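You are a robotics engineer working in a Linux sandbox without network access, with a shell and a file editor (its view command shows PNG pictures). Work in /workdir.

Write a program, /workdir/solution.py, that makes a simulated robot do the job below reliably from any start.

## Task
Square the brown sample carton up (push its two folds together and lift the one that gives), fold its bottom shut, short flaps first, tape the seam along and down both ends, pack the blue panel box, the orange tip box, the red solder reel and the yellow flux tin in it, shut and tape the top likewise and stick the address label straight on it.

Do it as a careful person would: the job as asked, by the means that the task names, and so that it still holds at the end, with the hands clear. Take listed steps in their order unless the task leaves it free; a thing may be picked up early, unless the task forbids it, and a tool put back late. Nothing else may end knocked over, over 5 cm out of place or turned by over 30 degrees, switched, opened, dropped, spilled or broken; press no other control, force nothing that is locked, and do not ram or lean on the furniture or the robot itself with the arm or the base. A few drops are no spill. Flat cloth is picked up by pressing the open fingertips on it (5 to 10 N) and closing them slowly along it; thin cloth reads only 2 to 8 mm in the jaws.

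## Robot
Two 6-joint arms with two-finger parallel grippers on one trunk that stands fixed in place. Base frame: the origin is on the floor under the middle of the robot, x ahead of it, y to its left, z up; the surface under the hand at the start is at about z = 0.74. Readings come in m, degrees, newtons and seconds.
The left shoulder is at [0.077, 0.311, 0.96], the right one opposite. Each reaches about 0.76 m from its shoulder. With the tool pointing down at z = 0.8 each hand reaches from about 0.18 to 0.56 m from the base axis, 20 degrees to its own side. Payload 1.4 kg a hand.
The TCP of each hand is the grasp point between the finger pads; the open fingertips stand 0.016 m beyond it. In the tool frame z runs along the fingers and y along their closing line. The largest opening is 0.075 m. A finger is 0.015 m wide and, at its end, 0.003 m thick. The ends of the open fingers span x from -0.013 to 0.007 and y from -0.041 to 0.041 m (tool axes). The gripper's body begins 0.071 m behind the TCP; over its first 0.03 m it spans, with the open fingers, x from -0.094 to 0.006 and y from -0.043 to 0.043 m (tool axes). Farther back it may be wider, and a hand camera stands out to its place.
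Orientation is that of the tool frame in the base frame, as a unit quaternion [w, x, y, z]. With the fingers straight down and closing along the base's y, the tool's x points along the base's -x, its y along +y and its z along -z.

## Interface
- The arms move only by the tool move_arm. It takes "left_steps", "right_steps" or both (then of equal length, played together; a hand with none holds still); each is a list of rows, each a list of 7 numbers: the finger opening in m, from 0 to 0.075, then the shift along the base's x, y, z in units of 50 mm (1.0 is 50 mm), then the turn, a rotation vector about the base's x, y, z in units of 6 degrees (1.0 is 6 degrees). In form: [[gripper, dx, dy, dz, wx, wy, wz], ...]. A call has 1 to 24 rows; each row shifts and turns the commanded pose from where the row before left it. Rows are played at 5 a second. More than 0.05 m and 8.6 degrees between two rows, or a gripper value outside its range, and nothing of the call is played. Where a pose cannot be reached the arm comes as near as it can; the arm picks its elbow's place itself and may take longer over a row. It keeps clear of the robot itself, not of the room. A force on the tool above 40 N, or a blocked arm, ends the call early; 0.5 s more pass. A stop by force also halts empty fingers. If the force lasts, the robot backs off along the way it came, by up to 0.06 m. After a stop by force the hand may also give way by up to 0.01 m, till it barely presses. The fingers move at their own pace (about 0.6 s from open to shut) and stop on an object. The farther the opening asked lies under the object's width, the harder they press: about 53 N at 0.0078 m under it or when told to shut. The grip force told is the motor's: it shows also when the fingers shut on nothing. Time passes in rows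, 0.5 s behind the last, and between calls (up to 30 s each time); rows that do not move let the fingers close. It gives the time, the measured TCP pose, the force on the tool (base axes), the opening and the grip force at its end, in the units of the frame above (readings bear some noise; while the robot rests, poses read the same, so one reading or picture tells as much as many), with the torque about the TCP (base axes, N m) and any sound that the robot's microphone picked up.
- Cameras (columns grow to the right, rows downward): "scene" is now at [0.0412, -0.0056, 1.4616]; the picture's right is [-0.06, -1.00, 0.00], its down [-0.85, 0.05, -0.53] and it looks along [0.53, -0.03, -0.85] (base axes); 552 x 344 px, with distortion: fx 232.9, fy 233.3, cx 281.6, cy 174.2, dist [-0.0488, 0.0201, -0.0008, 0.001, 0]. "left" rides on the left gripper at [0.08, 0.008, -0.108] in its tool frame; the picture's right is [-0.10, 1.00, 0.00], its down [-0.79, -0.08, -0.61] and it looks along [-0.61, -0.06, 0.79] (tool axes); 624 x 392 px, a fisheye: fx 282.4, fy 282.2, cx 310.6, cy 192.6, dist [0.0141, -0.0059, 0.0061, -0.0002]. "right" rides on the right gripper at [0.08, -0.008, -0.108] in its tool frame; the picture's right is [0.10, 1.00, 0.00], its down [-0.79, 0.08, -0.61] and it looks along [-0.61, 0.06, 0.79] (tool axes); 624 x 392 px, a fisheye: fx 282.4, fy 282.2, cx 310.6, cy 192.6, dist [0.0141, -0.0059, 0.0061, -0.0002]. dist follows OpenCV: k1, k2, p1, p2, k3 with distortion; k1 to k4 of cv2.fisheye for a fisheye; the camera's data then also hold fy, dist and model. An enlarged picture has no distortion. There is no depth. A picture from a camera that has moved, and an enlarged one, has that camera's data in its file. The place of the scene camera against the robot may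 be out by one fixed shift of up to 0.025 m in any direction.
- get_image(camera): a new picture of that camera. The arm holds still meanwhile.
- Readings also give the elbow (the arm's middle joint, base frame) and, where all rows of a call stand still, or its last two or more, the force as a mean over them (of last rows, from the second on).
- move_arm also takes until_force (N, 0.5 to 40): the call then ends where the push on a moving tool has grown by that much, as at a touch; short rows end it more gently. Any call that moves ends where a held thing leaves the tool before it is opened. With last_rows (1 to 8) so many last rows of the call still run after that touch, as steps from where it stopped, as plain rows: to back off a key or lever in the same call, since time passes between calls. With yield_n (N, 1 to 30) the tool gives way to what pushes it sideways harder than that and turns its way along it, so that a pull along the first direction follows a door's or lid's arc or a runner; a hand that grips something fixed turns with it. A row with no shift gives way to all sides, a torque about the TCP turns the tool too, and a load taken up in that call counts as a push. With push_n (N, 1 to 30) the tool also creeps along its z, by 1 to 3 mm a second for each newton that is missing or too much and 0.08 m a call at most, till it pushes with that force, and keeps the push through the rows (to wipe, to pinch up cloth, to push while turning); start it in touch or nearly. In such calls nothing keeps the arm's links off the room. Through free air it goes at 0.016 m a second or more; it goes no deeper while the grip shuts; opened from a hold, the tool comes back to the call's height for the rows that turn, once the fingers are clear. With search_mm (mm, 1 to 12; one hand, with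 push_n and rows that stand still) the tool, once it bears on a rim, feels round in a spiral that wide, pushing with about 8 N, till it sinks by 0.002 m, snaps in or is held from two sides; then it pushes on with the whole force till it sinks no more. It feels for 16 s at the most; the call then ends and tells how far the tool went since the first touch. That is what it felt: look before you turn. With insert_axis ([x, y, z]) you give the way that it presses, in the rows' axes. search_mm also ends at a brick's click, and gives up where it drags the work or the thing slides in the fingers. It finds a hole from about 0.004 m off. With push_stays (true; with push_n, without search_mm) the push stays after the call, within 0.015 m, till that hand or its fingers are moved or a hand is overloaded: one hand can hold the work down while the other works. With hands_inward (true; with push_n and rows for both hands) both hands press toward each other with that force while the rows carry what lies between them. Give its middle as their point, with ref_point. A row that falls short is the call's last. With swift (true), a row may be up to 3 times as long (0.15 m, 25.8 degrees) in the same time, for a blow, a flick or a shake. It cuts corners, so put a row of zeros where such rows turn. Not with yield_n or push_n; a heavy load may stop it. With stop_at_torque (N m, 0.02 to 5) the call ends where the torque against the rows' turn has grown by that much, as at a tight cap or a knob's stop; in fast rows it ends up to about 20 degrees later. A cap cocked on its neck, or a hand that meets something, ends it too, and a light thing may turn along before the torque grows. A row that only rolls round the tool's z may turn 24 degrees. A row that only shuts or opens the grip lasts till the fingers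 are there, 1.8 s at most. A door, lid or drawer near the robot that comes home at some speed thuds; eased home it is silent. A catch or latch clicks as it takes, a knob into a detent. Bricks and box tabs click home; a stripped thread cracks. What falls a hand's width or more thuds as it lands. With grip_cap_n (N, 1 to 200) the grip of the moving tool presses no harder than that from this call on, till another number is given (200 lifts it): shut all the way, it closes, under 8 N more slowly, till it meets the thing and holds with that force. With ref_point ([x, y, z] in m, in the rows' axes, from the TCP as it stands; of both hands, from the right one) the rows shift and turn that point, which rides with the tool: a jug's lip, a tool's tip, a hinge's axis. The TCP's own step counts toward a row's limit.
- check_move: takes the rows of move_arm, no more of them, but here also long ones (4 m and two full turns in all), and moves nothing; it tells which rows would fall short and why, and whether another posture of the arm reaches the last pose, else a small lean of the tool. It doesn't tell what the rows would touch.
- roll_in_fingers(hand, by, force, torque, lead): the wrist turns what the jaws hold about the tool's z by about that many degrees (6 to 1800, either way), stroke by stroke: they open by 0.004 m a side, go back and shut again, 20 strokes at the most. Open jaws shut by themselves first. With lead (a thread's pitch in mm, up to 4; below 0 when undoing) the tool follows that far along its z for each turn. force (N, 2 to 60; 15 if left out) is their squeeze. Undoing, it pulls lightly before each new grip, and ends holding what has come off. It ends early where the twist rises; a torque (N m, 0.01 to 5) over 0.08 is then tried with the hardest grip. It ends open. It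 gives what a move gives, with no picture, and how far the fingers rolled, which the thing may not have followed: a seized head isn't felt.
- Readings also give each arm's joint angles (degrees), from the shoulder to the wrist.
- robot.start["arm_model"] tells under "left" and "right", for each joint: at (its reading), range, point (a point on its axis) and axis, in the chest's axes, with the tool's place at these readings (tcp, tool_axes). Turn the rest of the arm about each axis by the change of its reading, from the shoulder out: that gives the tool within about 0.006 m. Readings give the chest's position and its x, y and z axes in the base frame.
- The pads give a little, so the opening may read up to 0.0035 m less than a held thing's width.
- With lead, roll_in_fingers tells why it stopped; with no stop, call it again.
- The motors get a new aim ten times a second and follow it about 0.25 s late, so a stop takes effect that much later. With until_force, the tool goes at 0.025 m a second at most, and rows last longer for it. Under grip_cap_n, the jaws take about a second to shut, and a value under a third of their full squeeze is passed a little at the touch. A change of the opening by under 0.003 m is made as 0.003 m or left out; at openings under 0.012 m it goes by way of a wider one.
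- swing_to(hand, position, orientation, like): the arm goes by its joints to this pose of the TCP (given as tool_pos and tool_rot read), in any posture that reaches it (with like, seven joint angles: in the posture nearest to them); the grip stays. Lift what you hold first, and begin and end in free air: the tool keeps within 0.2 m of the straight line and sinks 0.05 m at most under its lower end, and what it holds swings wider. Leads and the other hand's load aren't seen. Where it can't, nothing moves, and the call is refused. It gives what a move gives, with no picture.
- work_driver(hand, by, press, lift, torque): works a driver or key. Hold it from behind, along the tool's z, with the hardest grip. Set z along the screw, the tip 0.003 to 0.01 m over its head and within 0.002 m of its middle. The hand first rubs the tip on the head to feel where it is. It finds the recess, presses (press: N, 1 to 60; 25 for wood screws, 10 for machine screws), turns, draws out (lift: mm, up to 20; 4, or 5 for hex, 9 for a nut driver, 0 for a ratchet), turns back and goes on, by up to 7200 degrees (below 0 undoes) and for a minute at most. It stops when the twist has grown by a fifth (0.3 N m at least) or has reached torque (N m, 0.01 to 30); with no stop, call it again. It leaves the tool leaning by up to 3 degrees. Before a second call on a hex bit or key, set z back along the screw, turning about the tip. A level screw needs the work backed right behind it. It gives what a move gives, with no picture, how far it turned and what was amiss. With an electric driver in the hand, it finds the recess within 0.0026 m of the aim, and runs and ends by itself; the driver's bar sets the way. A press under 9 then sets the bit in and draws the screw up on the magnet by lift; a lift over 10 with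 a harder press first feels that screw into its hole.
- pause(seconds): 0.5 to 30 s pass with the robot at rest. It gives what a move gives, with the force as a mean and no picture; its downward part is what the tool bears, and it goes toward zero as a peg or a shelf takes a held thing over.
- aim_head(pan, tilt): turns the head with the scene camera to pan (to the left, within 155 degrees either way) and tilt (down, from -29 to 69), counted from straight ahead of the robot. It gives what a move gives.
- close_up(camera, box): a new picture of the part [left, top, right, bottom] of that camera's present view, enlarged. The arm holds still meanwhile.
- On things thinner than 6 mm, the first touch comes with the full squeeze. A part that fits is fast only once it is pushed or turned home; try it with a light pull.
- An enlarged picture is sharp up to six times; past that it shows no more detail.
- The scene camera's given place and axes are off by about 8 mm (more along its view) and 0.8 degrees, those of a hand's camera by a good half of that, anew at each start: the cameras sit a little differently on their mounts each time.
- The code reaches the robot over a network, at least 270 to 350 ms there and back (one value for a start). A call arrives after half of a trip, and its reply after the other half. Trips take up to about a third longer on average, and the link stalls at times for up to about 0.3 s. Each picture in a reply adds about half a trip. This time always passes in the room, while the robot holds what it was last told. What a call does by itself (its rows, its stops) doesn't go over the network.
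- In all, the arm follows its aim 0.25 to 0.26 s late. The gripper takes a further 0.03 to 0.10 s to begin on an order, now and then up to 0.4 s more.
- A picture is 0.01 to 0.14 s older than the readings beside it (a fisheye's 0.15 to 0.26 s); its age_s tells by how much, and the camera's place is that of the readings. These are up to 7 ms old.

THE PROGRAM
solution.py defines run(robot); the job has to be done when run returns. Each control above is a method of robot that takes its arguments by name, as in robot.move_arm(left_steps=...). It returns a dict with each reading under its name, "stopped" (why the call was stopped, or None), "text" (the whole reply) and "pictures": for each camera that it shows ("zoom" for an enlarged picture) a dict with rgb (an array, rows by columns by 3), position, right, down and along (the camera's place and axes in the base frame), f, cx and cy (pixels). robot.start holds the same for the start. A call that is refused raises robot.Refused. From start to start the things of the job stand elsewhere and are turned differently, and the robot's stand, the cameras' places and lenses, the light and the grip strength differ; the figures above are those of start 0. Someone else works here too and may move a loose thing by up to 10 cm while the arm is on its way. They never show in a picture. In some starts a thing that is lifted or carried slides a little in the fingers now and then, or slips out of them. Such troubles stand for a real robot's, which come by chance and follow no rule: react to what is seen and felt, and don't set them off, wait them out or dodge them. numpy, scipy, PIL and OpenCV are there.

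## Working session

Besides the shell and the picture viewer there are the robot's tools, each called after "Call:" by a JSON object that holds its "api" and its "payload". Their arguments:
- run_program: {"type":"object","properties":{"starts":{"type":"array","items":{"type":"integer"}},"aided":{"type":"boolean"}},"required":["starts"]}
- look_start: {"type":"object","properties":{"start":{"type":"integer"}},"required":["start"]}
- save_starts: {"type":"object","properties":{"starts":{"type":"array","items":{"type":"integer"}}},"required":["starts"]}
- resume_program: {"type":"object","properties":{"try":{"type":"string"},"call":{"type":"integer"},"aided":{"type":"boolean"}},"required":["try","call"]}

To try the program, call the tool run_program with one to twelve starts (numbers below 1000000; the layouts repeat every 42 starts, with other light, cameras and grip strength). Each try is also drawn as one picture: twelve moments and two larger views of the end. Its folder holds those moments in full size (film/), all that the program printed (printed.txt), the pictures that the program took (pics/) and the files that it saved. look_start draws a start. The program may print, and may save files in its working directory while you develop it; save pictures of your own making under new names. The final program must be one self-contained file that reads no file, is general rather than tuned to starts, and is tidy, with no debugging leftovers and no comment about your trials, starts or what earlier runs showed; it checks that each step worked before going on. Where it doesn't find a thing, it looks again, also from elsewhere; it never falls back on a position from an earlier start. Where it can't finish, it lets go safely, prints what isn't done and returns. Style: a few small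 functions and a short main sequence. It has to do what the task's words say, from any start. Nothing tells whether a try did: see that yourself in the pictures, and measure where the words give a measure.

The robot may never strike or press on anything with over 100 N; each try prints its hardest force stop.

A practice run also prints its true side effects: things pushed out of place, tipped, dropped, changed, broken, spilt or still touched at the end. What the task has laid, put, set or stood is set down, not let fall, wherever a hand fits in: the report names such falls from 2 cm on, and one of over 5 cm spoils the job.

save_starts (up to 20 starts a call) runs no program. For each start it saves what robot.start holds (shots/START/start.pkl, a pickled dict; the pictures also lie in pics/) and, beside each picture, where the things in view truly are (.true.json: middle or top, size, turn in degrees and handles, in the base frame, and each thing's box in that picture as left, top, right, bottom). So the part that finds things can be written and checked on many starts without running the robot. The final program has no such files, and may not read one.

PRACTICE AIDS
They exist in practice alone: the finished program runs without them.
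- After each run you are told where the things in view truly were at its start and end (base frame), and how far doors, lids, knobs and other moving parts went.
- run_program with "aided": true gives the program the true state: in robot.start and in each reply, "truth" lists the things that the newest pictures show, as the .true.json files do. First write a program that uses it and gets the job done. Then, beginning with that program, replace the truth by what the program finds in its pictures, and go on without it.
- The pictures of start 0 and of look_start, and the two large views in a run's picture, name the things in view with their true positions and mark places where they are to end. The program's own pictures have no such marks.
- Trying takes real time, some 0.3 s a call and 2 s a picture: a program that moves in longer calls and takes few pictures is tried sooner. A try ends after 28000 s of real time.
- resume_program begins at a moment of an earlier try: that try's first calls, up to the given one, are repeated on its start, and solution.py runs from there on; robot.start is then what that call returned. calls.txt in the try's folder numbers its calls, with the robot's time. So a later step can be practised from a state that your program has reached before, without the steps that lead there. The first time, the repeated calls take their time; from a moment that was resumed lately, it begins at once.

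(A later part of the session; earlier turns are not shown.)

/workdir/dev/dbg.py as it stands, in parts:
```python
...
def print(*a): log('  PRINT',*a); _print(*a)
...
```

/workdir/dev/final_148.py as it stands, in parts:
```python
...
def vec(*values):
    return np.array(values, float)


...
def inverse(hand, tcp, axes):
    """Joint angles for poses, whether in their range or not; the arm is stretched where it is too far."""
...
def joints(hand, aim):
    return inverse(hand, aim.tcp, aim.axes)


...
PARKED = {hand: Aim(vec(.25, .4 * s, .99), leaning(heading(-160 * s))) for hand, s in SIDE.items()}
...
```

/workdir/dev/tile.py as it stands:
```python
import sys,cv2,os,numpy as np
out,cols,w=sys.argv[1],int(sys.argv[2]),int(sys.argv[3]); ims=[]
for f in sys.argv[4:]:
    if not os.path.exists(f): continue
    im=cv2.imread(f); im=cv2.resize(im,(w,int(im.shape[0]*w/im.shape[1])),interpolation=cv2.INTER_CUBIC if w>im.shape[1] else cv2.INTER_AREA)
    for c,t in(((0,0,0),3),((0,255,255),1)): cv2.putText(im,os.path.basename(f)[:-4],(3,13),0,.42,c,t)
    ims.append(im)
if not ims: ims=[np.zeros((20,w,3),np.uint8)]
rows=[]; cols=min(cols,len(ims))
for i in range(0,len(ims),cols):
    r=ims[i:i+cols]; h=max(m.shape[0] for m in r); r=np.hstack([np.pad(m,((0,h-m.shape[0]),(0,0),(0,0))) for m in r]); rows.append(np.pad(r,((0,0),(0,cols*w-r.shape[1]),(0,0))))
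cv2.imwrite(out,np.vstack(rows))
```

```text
truly, at the start (base frame, m): blue panel box middle [0.694, 0.144, 0.759], turned 163.0 degrees; brown sample carton inside top [0.459, -0.025, 0.818], turned -110.0 degrees; orange tip box middle [0.715, -0.486, 0.752], turned -150.0 degrees; red solder reel middle [0.616, 0.38, 0.756], turned 151.0 degrees; yellow flux tin middle [0.409, -0.555, 0.755], turned 105.0 degrees; address label middle [0.423, 0.217, 0.815], turned -70.0 degrees; brown sample carton back bottom flap middle [0.365, -0.15, 0.751], turned to 0.0 degrees (shut 90.0, open 0.0); brown sample carton back wall middle [0.446, -0.18, 0.751], turned to 178.0 degrees (shut 90.0, open 0.0); brown sample carton back top flap middle [0.527, -0.21, 0.751], turned to 0.0 degrees (shut 90.0, open 0.0); red tape gun middle [0.469, -0.406, 0.769], turned 10.0 degrees; brown sample carton front bottom flap middle [0.417, -0.01, 0.742], turned to 0.0 degrees (shut 90.0, open 0.0); brown sample carton left bottom flap middle [0.433, 0.022, 0.748], turned to 0.0 degrees (shut 90.0, open 0.0); brown sample carton left wall middle [0.511, -0.007, 0.748], turned to 2.0 degrees (shut 90.0, open 0.0); brown sample carton front top flap middle [0.579, -0.07, 0.742], turned to 0.0 degrees (shut 90.0, open 0.0); label feeder middle [0.454, 0.228, 0.777], turned -70.0 degrees; brown sample carton left top flap middle [0.588, -0.035, 0.748], turned to 0.0 degrees (shut 90.0, open 0.0)
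truly, at the end (base frame, m): brown sample carton middle [0.443, 0.017, 0.79], turned -42.0 degrees; blue panel box middle [0.369, -0.056, 0.764], turned -43.0 degrees; brown sample carton inside top [0.392, -0.04, 0.748], turned -42.0 degrees; orange tip box middle [0.429, -0.033, 0.758], turned 139.0 degrees; red solder reel middle [0.36, 0.028, 0.763], turned -81.0 degrees; yellow flux tin middle [0.413, -0.103, 0.762], turned 92.0 degrees; address label middle [0.423, 0.217, 0.815], turned -70.0 degrees; red tape gun middle [0.352, -0.471, 0.769], turned 52.0 degrees; label feeder middle [0.454, 0.228, 0.777], turned -70.0 degrees; brown sample carton back wall middle [0.341, -0.097, 0.79], turned to 90.1 degrees (shut 90.0, open 0.0); brown sample carton back top flap middle [0.366, -0.069, 0.838], turned to 90.2 degrees (shut 90.0, open 0.0); brown sample carton right top flap middle [0.447, -0.09, 0.834], turned to 89.9 degrees (shut 90.0, open 0.0); brown sample carton right wall middle [0.475, -0.115, 0.79], turned to 89.9 degrees (shut 90.0, open 0.0); brown sample carton left wall middle [0.309, 0.035, 0.79], turned to 89.9 degrees (shut 90.0, open 0.0); brown sample carton left top flap middle [0.337, 0.009, 0.834], turned to 89.9 degrees (shut 90.0, open 0.0); brown sample carton back bottom flap middle [0.366, -0.069, 0.742], turned to 90.0 degrees (shut 90.0, open 0.0)
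truly, parts that move: brown sample carton back bottom flap turns from 90 (shut) to 0 (open) degrees: 0 at the start, -4.3 to 90.5 on the way, 90 at the end; brown sample carton back wall turns from 90 (shut) to 0 (open) degrees: 178 at the start, 45 to 178 on the way, 90.1 at the end; brown sample carton back top flap turns from 90 (shut) to 0 (open) degrees: 0 at the start, -1.5 to 90.3 on the way, 90.2 at the end; brown sample carton front bottom flap turns from 90 (shut) to 0 (open) degrees: 0 at the start, 0 to 90.5 on the way, 90 at the end; brown sample carton left bottom flap turns from 90 (shut) to 0 (open) degrees: 0 at the start, 0 to 153.4 on the way, 89.7 at the end; brown sample carton left wall turns from 90 (shut) to 0 (open) degrees: 2 at the start, 2 to 135 on the way, 89.9 at the end; brown sample carton front top flap turns from 90 (shut) to 0 (open) degrees: 0 at the start, -0.7 to 90.3 on the way, 90.1 at the end; brown sample carton left top flap turns from 90 (shut) to 0 (open) degrees: 0 at the start, -78.5 to 135.2 on the way, 89.9 at the end
Done: calibrate the camera.
Done: find all things.
Done: make room.
Done: square the carton up.
Done: stand it bottom up.
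Done: fold the short bottom flaps.
Done: fold the long bottom flaps.
Done: tape the bottom.
Done: turn the carton over.
Done: pack it.
Done: fold the short top flaps.
Done: fold the long top flaps.
Done: tape the top.
Stopped because the label feeder does not stay in one place. Not done: stick the label on, put the tape gun back, push the label feeder back.

start 111: the program ran to its end; ended at 2084 s after 1068 calls; force stops 0; side effects: none; picture: runs/148_start111/film.png
truly, at the start (base frame, m): blue panel box middle [0.541, 0.239, 0.759], turned 46.0 degrees; brown sample carton inside top [0.318, 0.1, 0.818], turned -90.0 degrees; orange tip box middle [0.572, -0.303, 0.752], turned -88.0 degrees; red solder reel middle [0.561, 0.062, 0.756], turned 69.0 degrees; yellow flux tin middle [0.555, -0.407, 0.755], turned 121.0 degrees; address label middle [0.298, 0.335, 0.815], turned -90.0 degrees; brown sample carton left wall middle [0.36, 0.135, 0.748], turned to 2.0 degrees (shut 90.0, open 0.0); brown sample carton left bottom flap middle [0.278, 0.135, 0.748], turned to 0.0 degrees (shut 90.0, open 0.0); label feeder middle [0.331, 0.335, 0.777], turned -90.0 degrees; brown sample carton left top flap middle [0.442, 0.135, 0.748], turned to 0.0 degrees (shut 90.0, open 0.0); brown sample carton front bottom flap middle [0.274, 0.1, 0.742], turned to 0.0 degrees (shut 90.0, open 0.0); brown sample carton front top flap middle [0.446, 0.1, 0.742], turned to 0.0 degrees (shut 90.0, open 0.0); red tape gun middle [0.369, -0.256, 0.769], turned 10.0 degrees; brown sample carton back wall middle [0.36, -0.05, 0.751], turned to 178.0 degrees (shut 90.0, open 0.0); brown sample carton back bottom flap middle [0.274, -0.05, 0.751], turned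 to 0.0 degrees (shut 90.0, open 0.0); brown sample carton back top flap middle [0.446, -0.05, 0.751], turned to 0.0 degrees (shut 90.0, open 0.0)
truly, at the end (base frame, m): brown sample carton middle [0.439, 0.032, 0.79], turned -44.0 degrees; blue panel box middle [0.362, -0.041, 0.765], turned 133.0 degrees; brown sample carton inside top [0.386, -0.024, 0.748], turned -44.0 degrees; orange tip box middle [0.426, -0.025, 0.759], turned 138.0 degrees; red solder reel middle [0.358, 0.044, 0.763], turned -133.0 degrees; yellow flux tin middle [0.411, -0.083, 0.762], turned 86.0 degrees; address label middle [0.373, -0.048, 0.84], turned -133.0 degrees; label feeder middle [0.331, 0.335, 0.777], turned -90.0 degrees; red tape gun middle [0.368, -0.26, 0.769], turned 11.0 degrees; brown sample carton back wall middle [0.333, -0.08, 0.79], turned to 90.2 degrees (shut 90.0, open 0.0); brown sample carton back top flap middle [0.36, -0.052, 0.838], turned to 89.9 degrees (shut 90.0, open 0.0); brown sample carton left wall middle [0.305, 0.053, 0.79], turned to 89.8 degrees (shut 90.0, open 0.0); brown sample carton right top flap middle [0.44, -0.075, 0.834], turned to 89.7 degrees (shut 90.0, open 0.0); brown sample carton left top flap middle [0.333, 0.027, 0.834], turned to 89.7 degrees (shut 90.0, open 0.0); brown sample carton right wall middle [0.467, -0.102, 0.79], turned to 89.8 degrees (shut 90.0, open 0.0); brown sample carton back bottom flap middle [0.36, -0.052, 0.742], turned to 90.0 degrees (shut 90.0, open 0.0)
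truly, parts that move: brown sample carton left wall turns from 90 (shut) to 0 (open) degrees: 2 at the start, 2 to 135 on the way, 89.8 at the end; brown sample carton left bottom flap turns from 90 (shut) to 0 (open) degrees: 0 at the start, 0 to 151.5 on the way, 89.7 at the end; brown sample carton left top flap turns from 90 (shut) to 0 (open) degrees: 0 at the start, -78.2 to 135.2 on the way, 89.7 at the end; brown sample carton front bottom flap turns from 90 (shut) to 0 (open) degrees: 0 at the start, 0 to 90.5 on the way, 90 at the end; brown sample carton front top flap turns from 90 (shut) to 0 (open) degrees: 0 at the start, -0.8 to 90.3 on the way, 90 at the end; brown sample carton back wall turns from 90 (shut) to 0 (open) degrees: 178 at the start, 45 to 178 on the way, 90.2 at the end; brown sample carton back bottom flap turns from 90 (shut) to 0 (open) degrees: 0 at the start, -5.8 to 90.5 on the way, 90 at the end; brown sample carton back top flap turns from 90 (shut) to 0 (open) degrees: 0 at the start, -1.2 to 90.3 on the way, 89.9 at the end
Done: calibrate the camera.
Done: find all things.
Done: make room.
Done: square the carton up.
Done: stand it bottom up.
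Done: fold the short bottom flaps.
Done: fold the long bottom flaps.
Done: tape the bottom.
Done: turn the carton over.
Done: pack it.
Done: fold the short top flaps.
Done: fold the long top flaps.
Done: tape the top.
Done: stick the label on.
Done: put the tape gun back.
Done: push the label feeder back.
The carton is packed, taped and labelled.
```

```bash
cd /workdir; ls runs/148_start107; ls runs/148_start107/pics | wc -l; ls runs/148_start107/pics | sed -n 1,6p; sed -n '1,4p;120,124p' runs/148_start107/calls.txt | cut -c1-400; cat dev/pic.py; cat runs/148_start107/pics/$(ls runs/148_start107/pics | grep json | sed -n 30p) | head -c 900; ls runs/148_start107/film
```

```text
calls.txt
film
film.png
pics
printed.txt
solution.py
130
000_left.json
000_left.png
000_right.json
000_right.png
000_scene.json
000_scene.png
1 3.4 s move_arm
2 6.1 s move_arm
3 7.6 s aim_head
4 7.9 s get_image
120 251.2 s move_arm
121 251.6 s close_up
122 254.1 s move_arm
123 255.3 s move_arm
124 258.1 s move_arm
import sys,glob,subprocess
R=sorted(glob.glob('/workdir/runs/'+sys.argv[1]))[0]
calls=[l.split() for l in open(R+'/calls.txt') if l[0].isdigit()]
cs=[int(c[0]) for c in calls if c[-1] in('close_up','get_image')]
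fs=sorted([f for f in glob.glob(R+'/pics/*.png') if not f.split('/')[-1].startswith('000')],key=lambda f:int(f.split('/')[-1].split('_')[0]))
m=dict(zip(cs[-len(fs):],fs))
a,b=map(int,sys.argv[2:4]); sel=[(c,f) for c,f in m.items() if a<=c<=b]
n=int(sys.argv[4]) if len(sys.argv)>4 else 9
if len(sel)>n: sel=[sel[round(i*(len(sel)-1)/(n-1))] for i in range(n)]
print([(c,f.split('/')[-1]) for c,f in sel])
subprocess.run(['python3','/workdir/dev/tile.py','/workdir/view/t.png','3','480',*[f for c,f in sel]])
{"position": [0.0465, 0.0002, 1.4666], "right": [0.0017, -1.0, 0.0], "down": [-0.8185, -0.0014, -0.5745], "along": [0.5745, 0.001, -0.8185], "f": 1675.1, "cx": 186.9, "cy": 382.4, "age_s": 0.029}00_0s.png
01_29s.png
02_57s.png
03_95s.png
04_123s.png
05_168s.png
06_214s.png
07_300s.png
08_375s.png
09_528s.png
10_623s.png
11_730s.png
```

View /workdir/runs/148_start107/film.png

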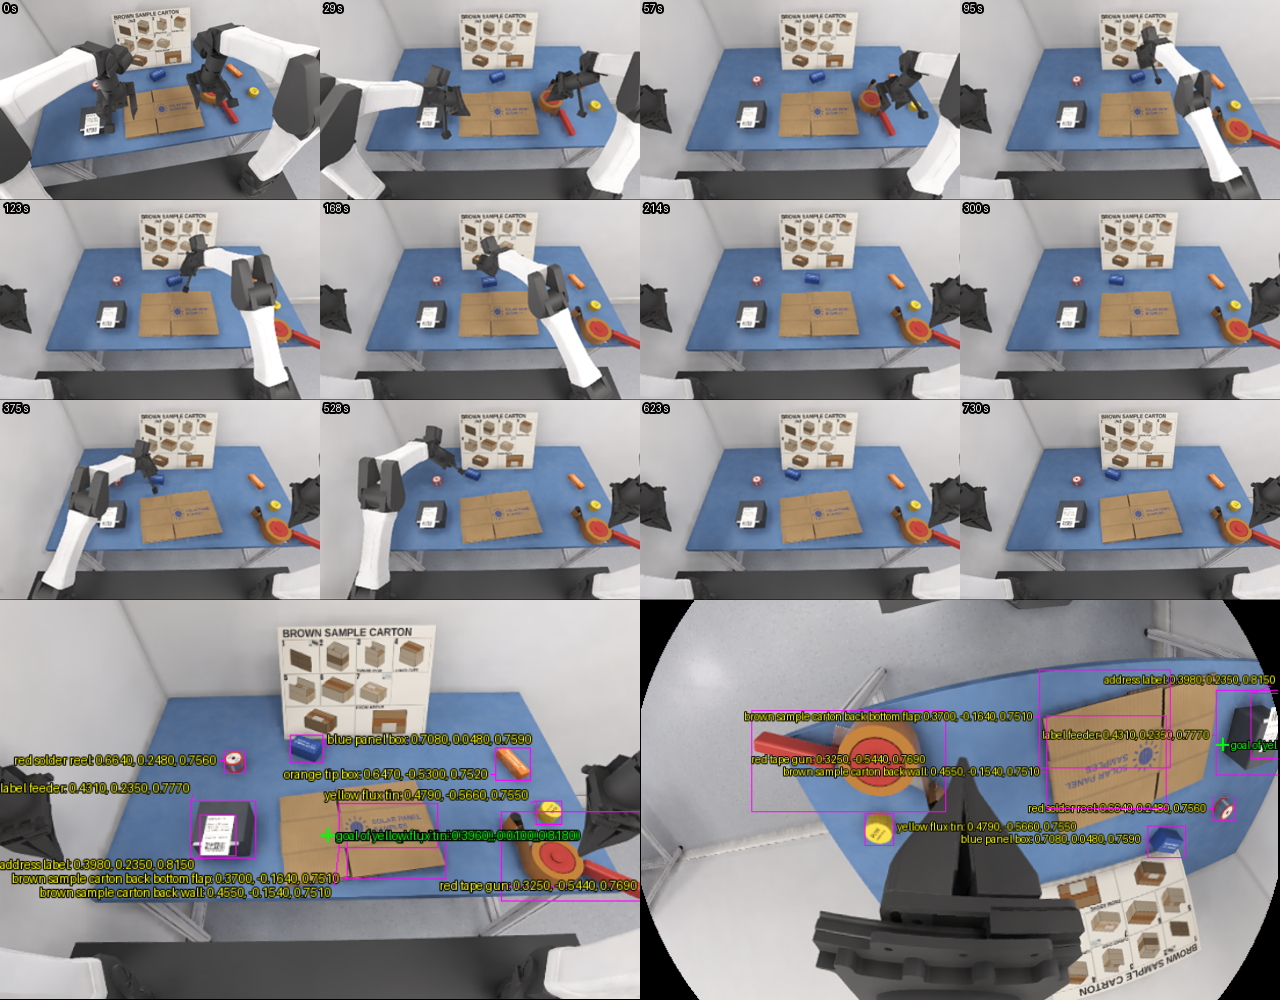

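View /workdir/runs/148_start104/film.png

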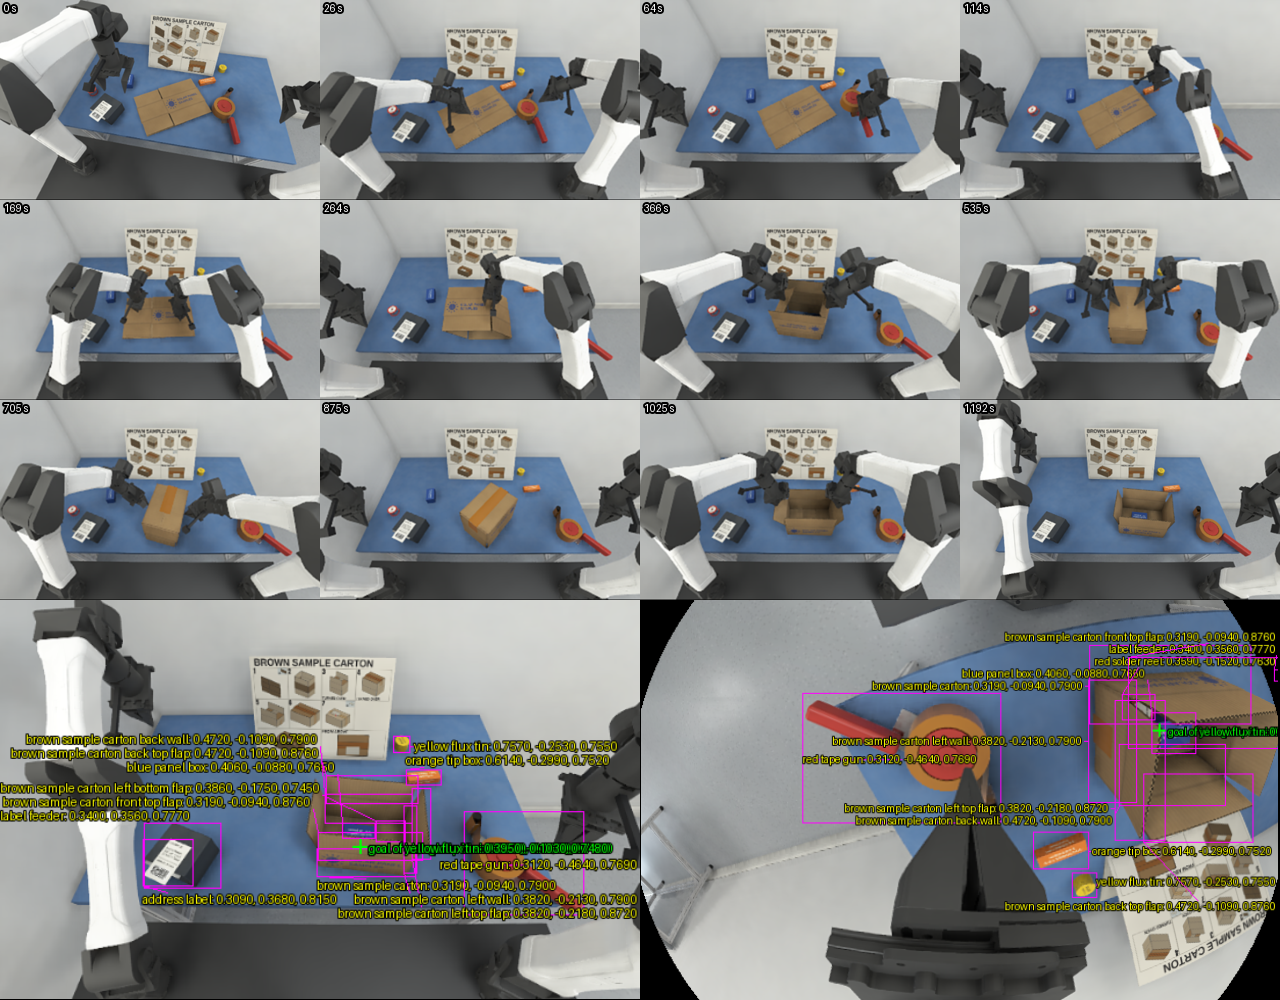

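View /workdir/runs/148_start109/film.png

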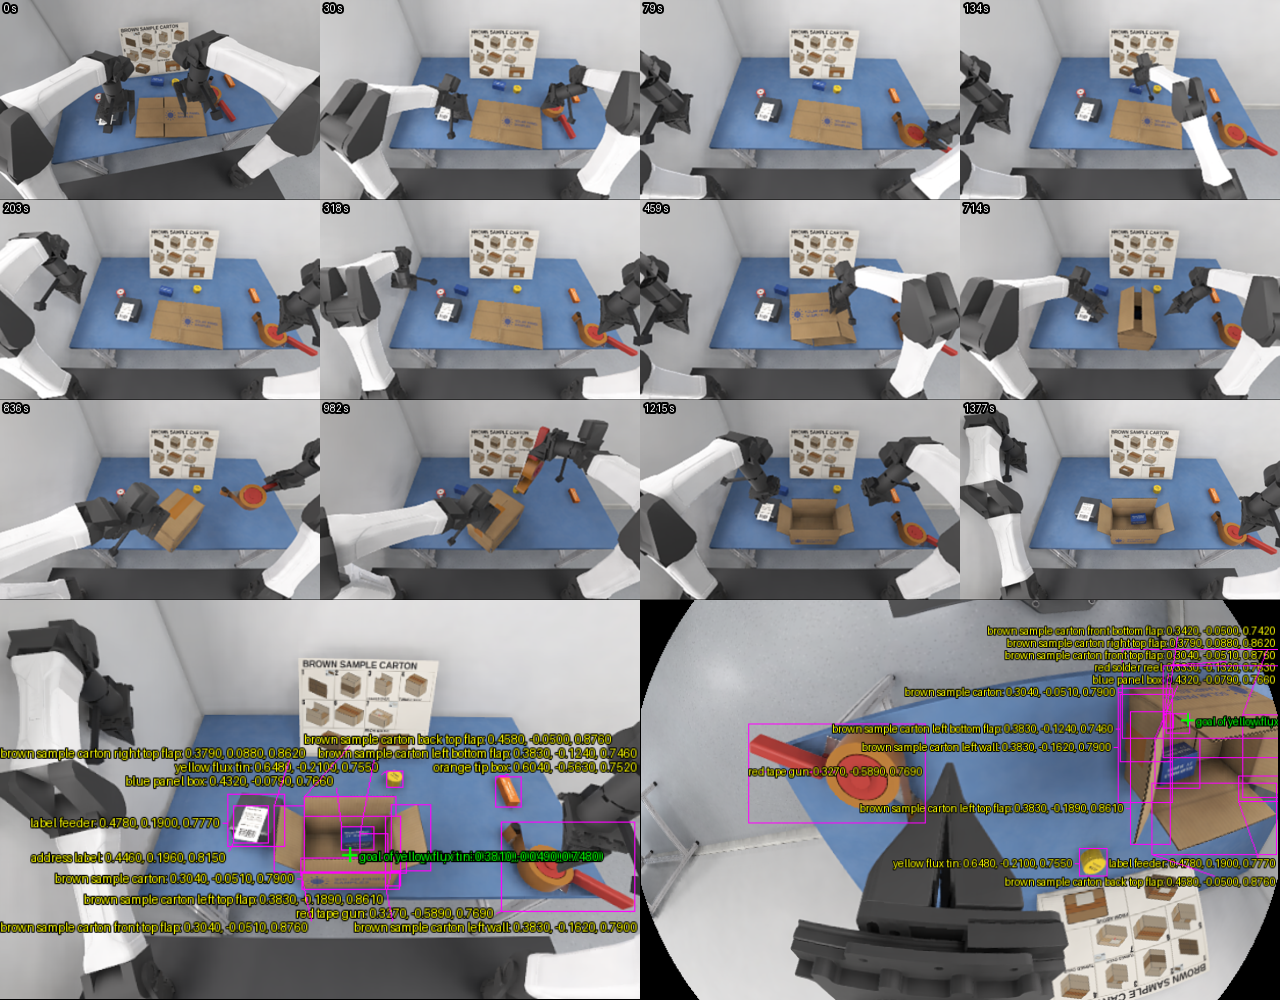

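```bash
cd /workdir && for s in 104 109 108 103 110; do echo "== $s"; tail -42 runs/148_start$s/calls.txt | awk '{printf "%s:%s:%s ", $1,$2,substr($4,1,2)}'; echo; done; grep -v "^[0-9]* [0-9.]* s [a-z_]*$" runs/148_start109/calls.txt | head
```

```text
== 104
577:1123.6:mo 578:1123.9:cl 579:1126.7:mo 580:1128.9:mo 581:1129.9:mo 582:1130.2:ge 583:1131.6:mo 584:1133.2:mo 585:1135.4:mo 586:1137.2:pa 587:1139.2:mo 588:1144.9:mo 589:1147.5:mo 590:1147.8:cl 591:1149.4:mo 592:1150.4:mo 593:1151.4:mo 594:1153.8:mo 595:1156.0:mo 596:1157.0:mo 597:1158.6:mo 598:1160.2:mo 599:1162.2:mo 600:1163.4:mo 601:1164.4:mo 602:1165.8:mo 603:1166.8:mo 604:1170.6:mo 605:1170.9:ge 606:1177.2:mo 607:1178.2:mo 608:1179.2:mo 609:1180.2:mo 610:1181.6:mo 611:1182.6:mo 612:1183.6:mo 613:1185.0:mo 614:1186.8:mo 615:1188.5:mo 616:1189.5:mo 617:1190.5:mo 618:1191.5:mo 
== 109
624:1302.4:mo 625:1306.1:mo 626:1306.4:ge 627:1311.4:mo 628:1312.5:sw 629:1313.6:mo 630:1314.0:cl 631:1318.1:mo 632:1320.3:mo 633:1320.7:ge 634:1322.0:mo 635:1323.1:mo 636:1325.0:mo 637:1327.2:mo 638:1329.1:pa 639:1331.2:mo 640:1337.0:mo 641:1338.0:mo 642:1338.3:cl 643:1340.6:mo 644:1341.7:mo 645:1342.7:mo 646:1345.7:mo 647:1346.7:mo 648:1348.0:mo 649:1349.2:mo 650:1350.3:mo 651:1354.3:mo 652:1354.7:ge 653:1361.1:mo 654:1362.2:mo 655:1363.3:mo 656:1364.3:mo 657:1365.9:mo 658:1366.9:mo 659:1368.0:mo 660:1369.5:mo 661:1371.3:mo 662:1372.9:mo 663:1374.5:mo 664:1375.6:mo 665:1376.7:mo 
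== 108
573:1144.5:mo 574:1144.8:ge 575:1146.0:mo 576:1147.2:mo 577:1148.9:mo 578:1149.9:mo 579:1152.0:mo 580:1152.3:cl 581:1154.5:mo 582:1156.8:mo 583:1157.8:mo 584:1158.1:ge 585:1159.3:mo 586:1160.6:mo 587:1162.2:mo 588:1163.2:mo 589:1165.5:mo 590:1165.8:cl 591:1168.1:mo 592:1170.3:mo 593:1170.6:ge 594:1171.8:mo 595:1173.1:mo 596:1174.9:mo 597:1175.9:mo 598:1178.0:mo 599:1178.3:cl 600:1180.5:mo 601:1182.8:mo 602:1183.8:mo 603:1184.1:ge 604:1185.3:mo 605:1186.6:mo 606:1188.4:mo 607:1189.4:mo 608:1190.8:mo 609:1192.7:mo 610:1193.7:mo 611:1194.9:mo 612:1196.8:mo 613:1198.6:mo 614:1200.2:mo 
== 103
947:1785.8:mo 948:1787.0:mo 949:1788.0:mo 950:1789.0:mo 951:1790.2:mo 952:1791.3:mo 953:1792.3:mo 954:1793.3:mo 955:1794.4:mo 956:1795.6:mo 957:1796.6:mo 958:1797.7:mo 959:1798.7:mo 960:1800.0:mo 961:1801.0:mo 962:1802.2:mo 963:1803.2:mo 964:1804.2:mo 965:1805.2:mo 966:1806.5:mo 967:1807.5:mo 968:1808.6:mo 969:1809.7:mo 970:1810.7:mo 971:1811.7:mo 972:1812.8:mo 973:1813.8:mo 974:1815.1:mo 975:1816.1:mo 976:1817.2:mo 977:1818.2:mo 978:1819.5:pa 979:1823.3:mo 980:1823.7:cl 981:1825.1:mo 982:1826.5:mo 983:1828.4:mo 984:1829.4:mo 985:1830.8:mo 986:1832.7:mo 987:1837.7:mo 988:1842.5:mo 
== 110
960:1879.9:mo 961:1882.5:mo 962:1888.2:mo 963:1891.0:mo 964:1893.0:mo 965:1895.5:mo 966:1896.5:mo 967:1897.8:mo 968:1899.8:mo 969:1900.2:cl 970:1904.6:mo 971:1909.4:mo 972:1909.8:cl 973:1910.4:cl 974:1910.9:cl 975:1913.0:mo 976:1914.1:mo 977:1921.9:mo 978:1922.2:cl 979:1923.9:mo 980:1924.2:cl 981:1929.7:mo 982:1930.8:mo 983:1931.1:ge 984:1931.6:cl 985:1937.3:mo 986:1937.6:cl 987:1939.2:mo 988:1939.6:cl 989:1945.2:mo 990:1946.2:mo 991:1946.5:ge 992:1947.1:cl 993:1948.5:mo 994:1949.9:mo 995:1951.7:mo 996:1952.8:mo 997:1954.2:mo 998:1956.1:mo 999:1957.7:mo 1000:1958.8:sw 1001:1960.4:mo 
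```

```bash
cd /workdir && cat dev/benches.py | head -40; cat > dev/lp.py <<'EOF'
import glob,json,numpy as np,cv2
exec(open('/workdir/dev/final_148.py').read().split("if __name__")[0]) if 'Bench' not in globals() else None
np.set_printoptions(precision=3,suppress=True,linewidth=200)
def pics(run):
    R=sorted(glob.glob('/workdir/runs/'+run))[0]
    calls=[l.split() for l in open(R+'/calls.txt') if l[0].isdigit()]
    cs=[int(c[0]) for c in calls if c[-1] in('close_up','get_image')]
    fs=sorted([f for f in glob.glob(R+'/pics/*.png') if not f.split('/')[-1].startswith('000')],key=lambda f:int(f.split('/')[-1].split('_')[0]))
    return dict(zip(cs[-len(fs):],fs))
def load(f):
    j=json.load(open(f[:-3]+'json')); p={k:(np.array(v) if isinstance(v,list) else v) for k,v in j.items()}
    p['rgb']=cv2.imread(f)[...,::-1].copy(); return p
def handpose(f):
    p=load(f); s=1 if 'left' in f else -1
    C=np.column_stack([p[k] for k in('right','down','along')])
    T=np.column_stack([[-.10*s,1,0],[-.79,-.08*s,-.61],[-.61,-.06*s,.79]]); u,_,v=np.linalg.svd(T); T=u@v
    A=C@T.T
    return p['position']-A@vec(.08,.008*s,-.108),A
EOF
python3 - <<'EOF'
exec(open('/workdir/dev/lp.py').read())
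for run in ('148_start104','148_start109','148_start100'):
    P=pics(run)
    for c,f in P.items():
        if ('left' in f) and c>20:
            t,A=handpose(f); print(run,c,f.split('/')[-1],t,inverse('left',t,A))
print(joints('left',PARKED['left']))
EOF
python3 dev/tile.py view/t.png 2 640 runs/148_start104/film/11* runs/148_start109/film/11*
```

```text
exec(open('/workdir/dev/sleeve_set.py').read())
import builtins
P=builtins.print
def benches(mark='survey'):
    out={}
    for R in sorted(glob.glob('/workdir/runs/1[1-9]*_start*')):
        n=int(R.split('start')[1])
        try:
            if mark in pickle.load(open(R+'/state.pkl','rb')): out[n]=R
        except Exception: pass
    for n,R in sorted(out.items()):
        b=bench_of(R,mark); b.kinds[GUN]=Gun(); yield n,b
def resurvey(b,R):
    """the new board for a bench of an older run"""
    view=View(load(sorted(glob.glob(R+'/pics/03[01]_scene.png'))[0]),b.tables['scene'],b.fix)
    b.wide=lambda:view; f=b.find; b.find=lambda n:None; Bench.survey(b); del b.wide,b.find; return b
def show(b,R,calls,guess,name=CARTON,cols=3,w=500):
    Zs=zooms(R); ims=[]; Bench.match=_match
    for n,g in zip(calls,guess):
        b.detail=v=View(load(Zs[n]),b.tables['scene'],b.fix); s=b.match(name,v,[g]); P(n,s and np.round(s,3),s and round(b.misfit(name,s),3),round(b.misfit(name,g),3))
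        im=v.picture['rgb'][...,::-1].copy(); im[v.draw(b.hiding(name))>0]//=2
        for c,S in b.kinds[name].looks(s or g):
            for q in S: cv2.polylines(im,[cv2.convexHull(np.clip(v.project(q),-1e4,1e4).astype(np.int32))],True,(0,255,0),1)
        ims.append(cv2.resize(im,(w,w*5//8),interpolation=cv2.INTER_AREA))
    ims+=[ims[0]*0]*(-len(ims)%cols); cv2.imwrite('/workdir/view/t.png',np.vstack([np.hstack(ims[i:i+cols]) for i in range(0,len(ims),cols)]))
148_start104 550 603_left.png [0.542 0.299 0.807] [ 0.112 49.095 73.918 41.056 93.044 11.171]
148_start104 575 629_left.png [ 0.397 -0.098  0.948] [ 51.165  62.082  16.801  85.004  83.356 -47.467]
148_start104 582 636_left.png [0.436 0.49  0.805] [-28.525  32.    105.548  20.739  79.259 -25.088]
148_start104 605 660_left.png [ 0.394 -0.161  0.963] [ 56.046  58.84   23.143  69.372  86.234 -44.318]
148_start109 91 112_left.png [0.562 0.033 0.765] [ 27.628  79.279  24.68   65.497  73.989 -79.343]
148_start109 143 173_left.png [0.618 0.129 0.809] [ 17.518  67.993  38.843  56.958 106.461  87.133]
148_start109 591 645_left.png [0.625 0.139 0.811] [ 24.663  71.312  37.028  56.452 106.369 -91.191]
148_start109 607 661_left.png [0.622 0.135 0.809] [ 16.928  68.888  36.979  57.407 106.563  85.392]
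148_start109 626 681_left.png [ 0.378 -0.061  0.975] [ 55.687  41.193  51.513  69.872 101.402 -37.187]
148_start109 633 688_left.png [0.6   0.264 0.813] [ 3.695 65.616 41.208 56.113 89.584 -0.338]
148_start109 652 708_left.png [ 0.387 -0.119  0.965] [ 52.622  55.352  26.99   75.394  82.722 -37.247]
148_start100 489 540_left.png [0.516 0.408 0.809] [-16.776  43.355  84.196  45.072  95.446  95.964]
148_start100 511 563_left.png [ 0.378 -0.038  0.963] [ 53.943  37.101  60.827  66.271 100.858 -38.548]
148_start100 518 570_left.png [0.389 0.454 0.805] [-25.194  27.698 111.132  27.523  89.924  -0.103]
148_start100 540 593_left.png [ 0.378 -0.09   0.964] [ 51.367  37.685  59.325  57.942  82.44  -38.627]
[-26.441  -2.79  101.407  81.383  90.     -6.441]
```

View /workdir/view/t.png

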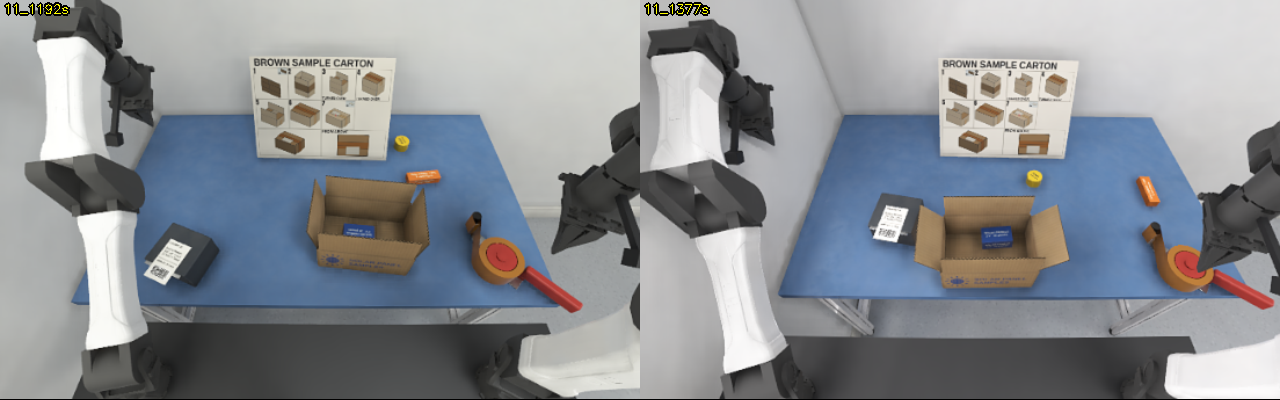

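```bash
cd /workdir && python3 dev/pic.py 148_start108 540 614 9 && cp view/t.png view/t1.png; python3 dev/pic.py 148_start110 955 1001 9 && cp view/t.png view/t2.png; python3 dev/pic.py 148_start103 480 988 15 && cp view/t.png view/t3.png; python3 - <<'EOF'
import pickle,glob
s=pickle.load(open(glob.glob('/workdir/shots/*/start.pkl')[0],'rb'))
for j in (s['arm_model']['left'].get('joints') or s['arm_model']['left']): print(j)
EOF
```

```text
[(550, '602_right.png'), (555, '608_zoom.png'), (561, '614_zoom.png'), (564, '617_right.png'), (574, '627_right.png'), (584, '637_right.png'), (590, '643_zoom.png'), (593, '646_right.png'), (603, '657_right.png')]
[(969, '1033_zoom.png'), (972, '1036_zoom.png'), (974, '1038_zoom.png'), (978, '1042_zoom.png'), (983, '1047_scene.png'), (984, '1048_zoom.png'), (986, '1050_zoom.png'), (991, '1055_scene.png'), (992, '1056_zoom.png')]
[(506, '556_zoom.png'), (523, '573_zoom.png'), (550, '602_zoom.png'), (573, '626_zoom.png'), (617, '671_zoom.png'), (642, '697_zoom.png'), (678, '734_zoom.png'), (703, '760_left.png'), (732, '790_left.png'), (766, '824_zoom.png'), (793, '852_zoom.png'), (838, '898_zoom.png'), (851, '912_zoom.png'), (930, '992_zoom.png'), (980, '1043_zoom.png')]
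at
range
point
axis
slides
tcp
tool_axes
```

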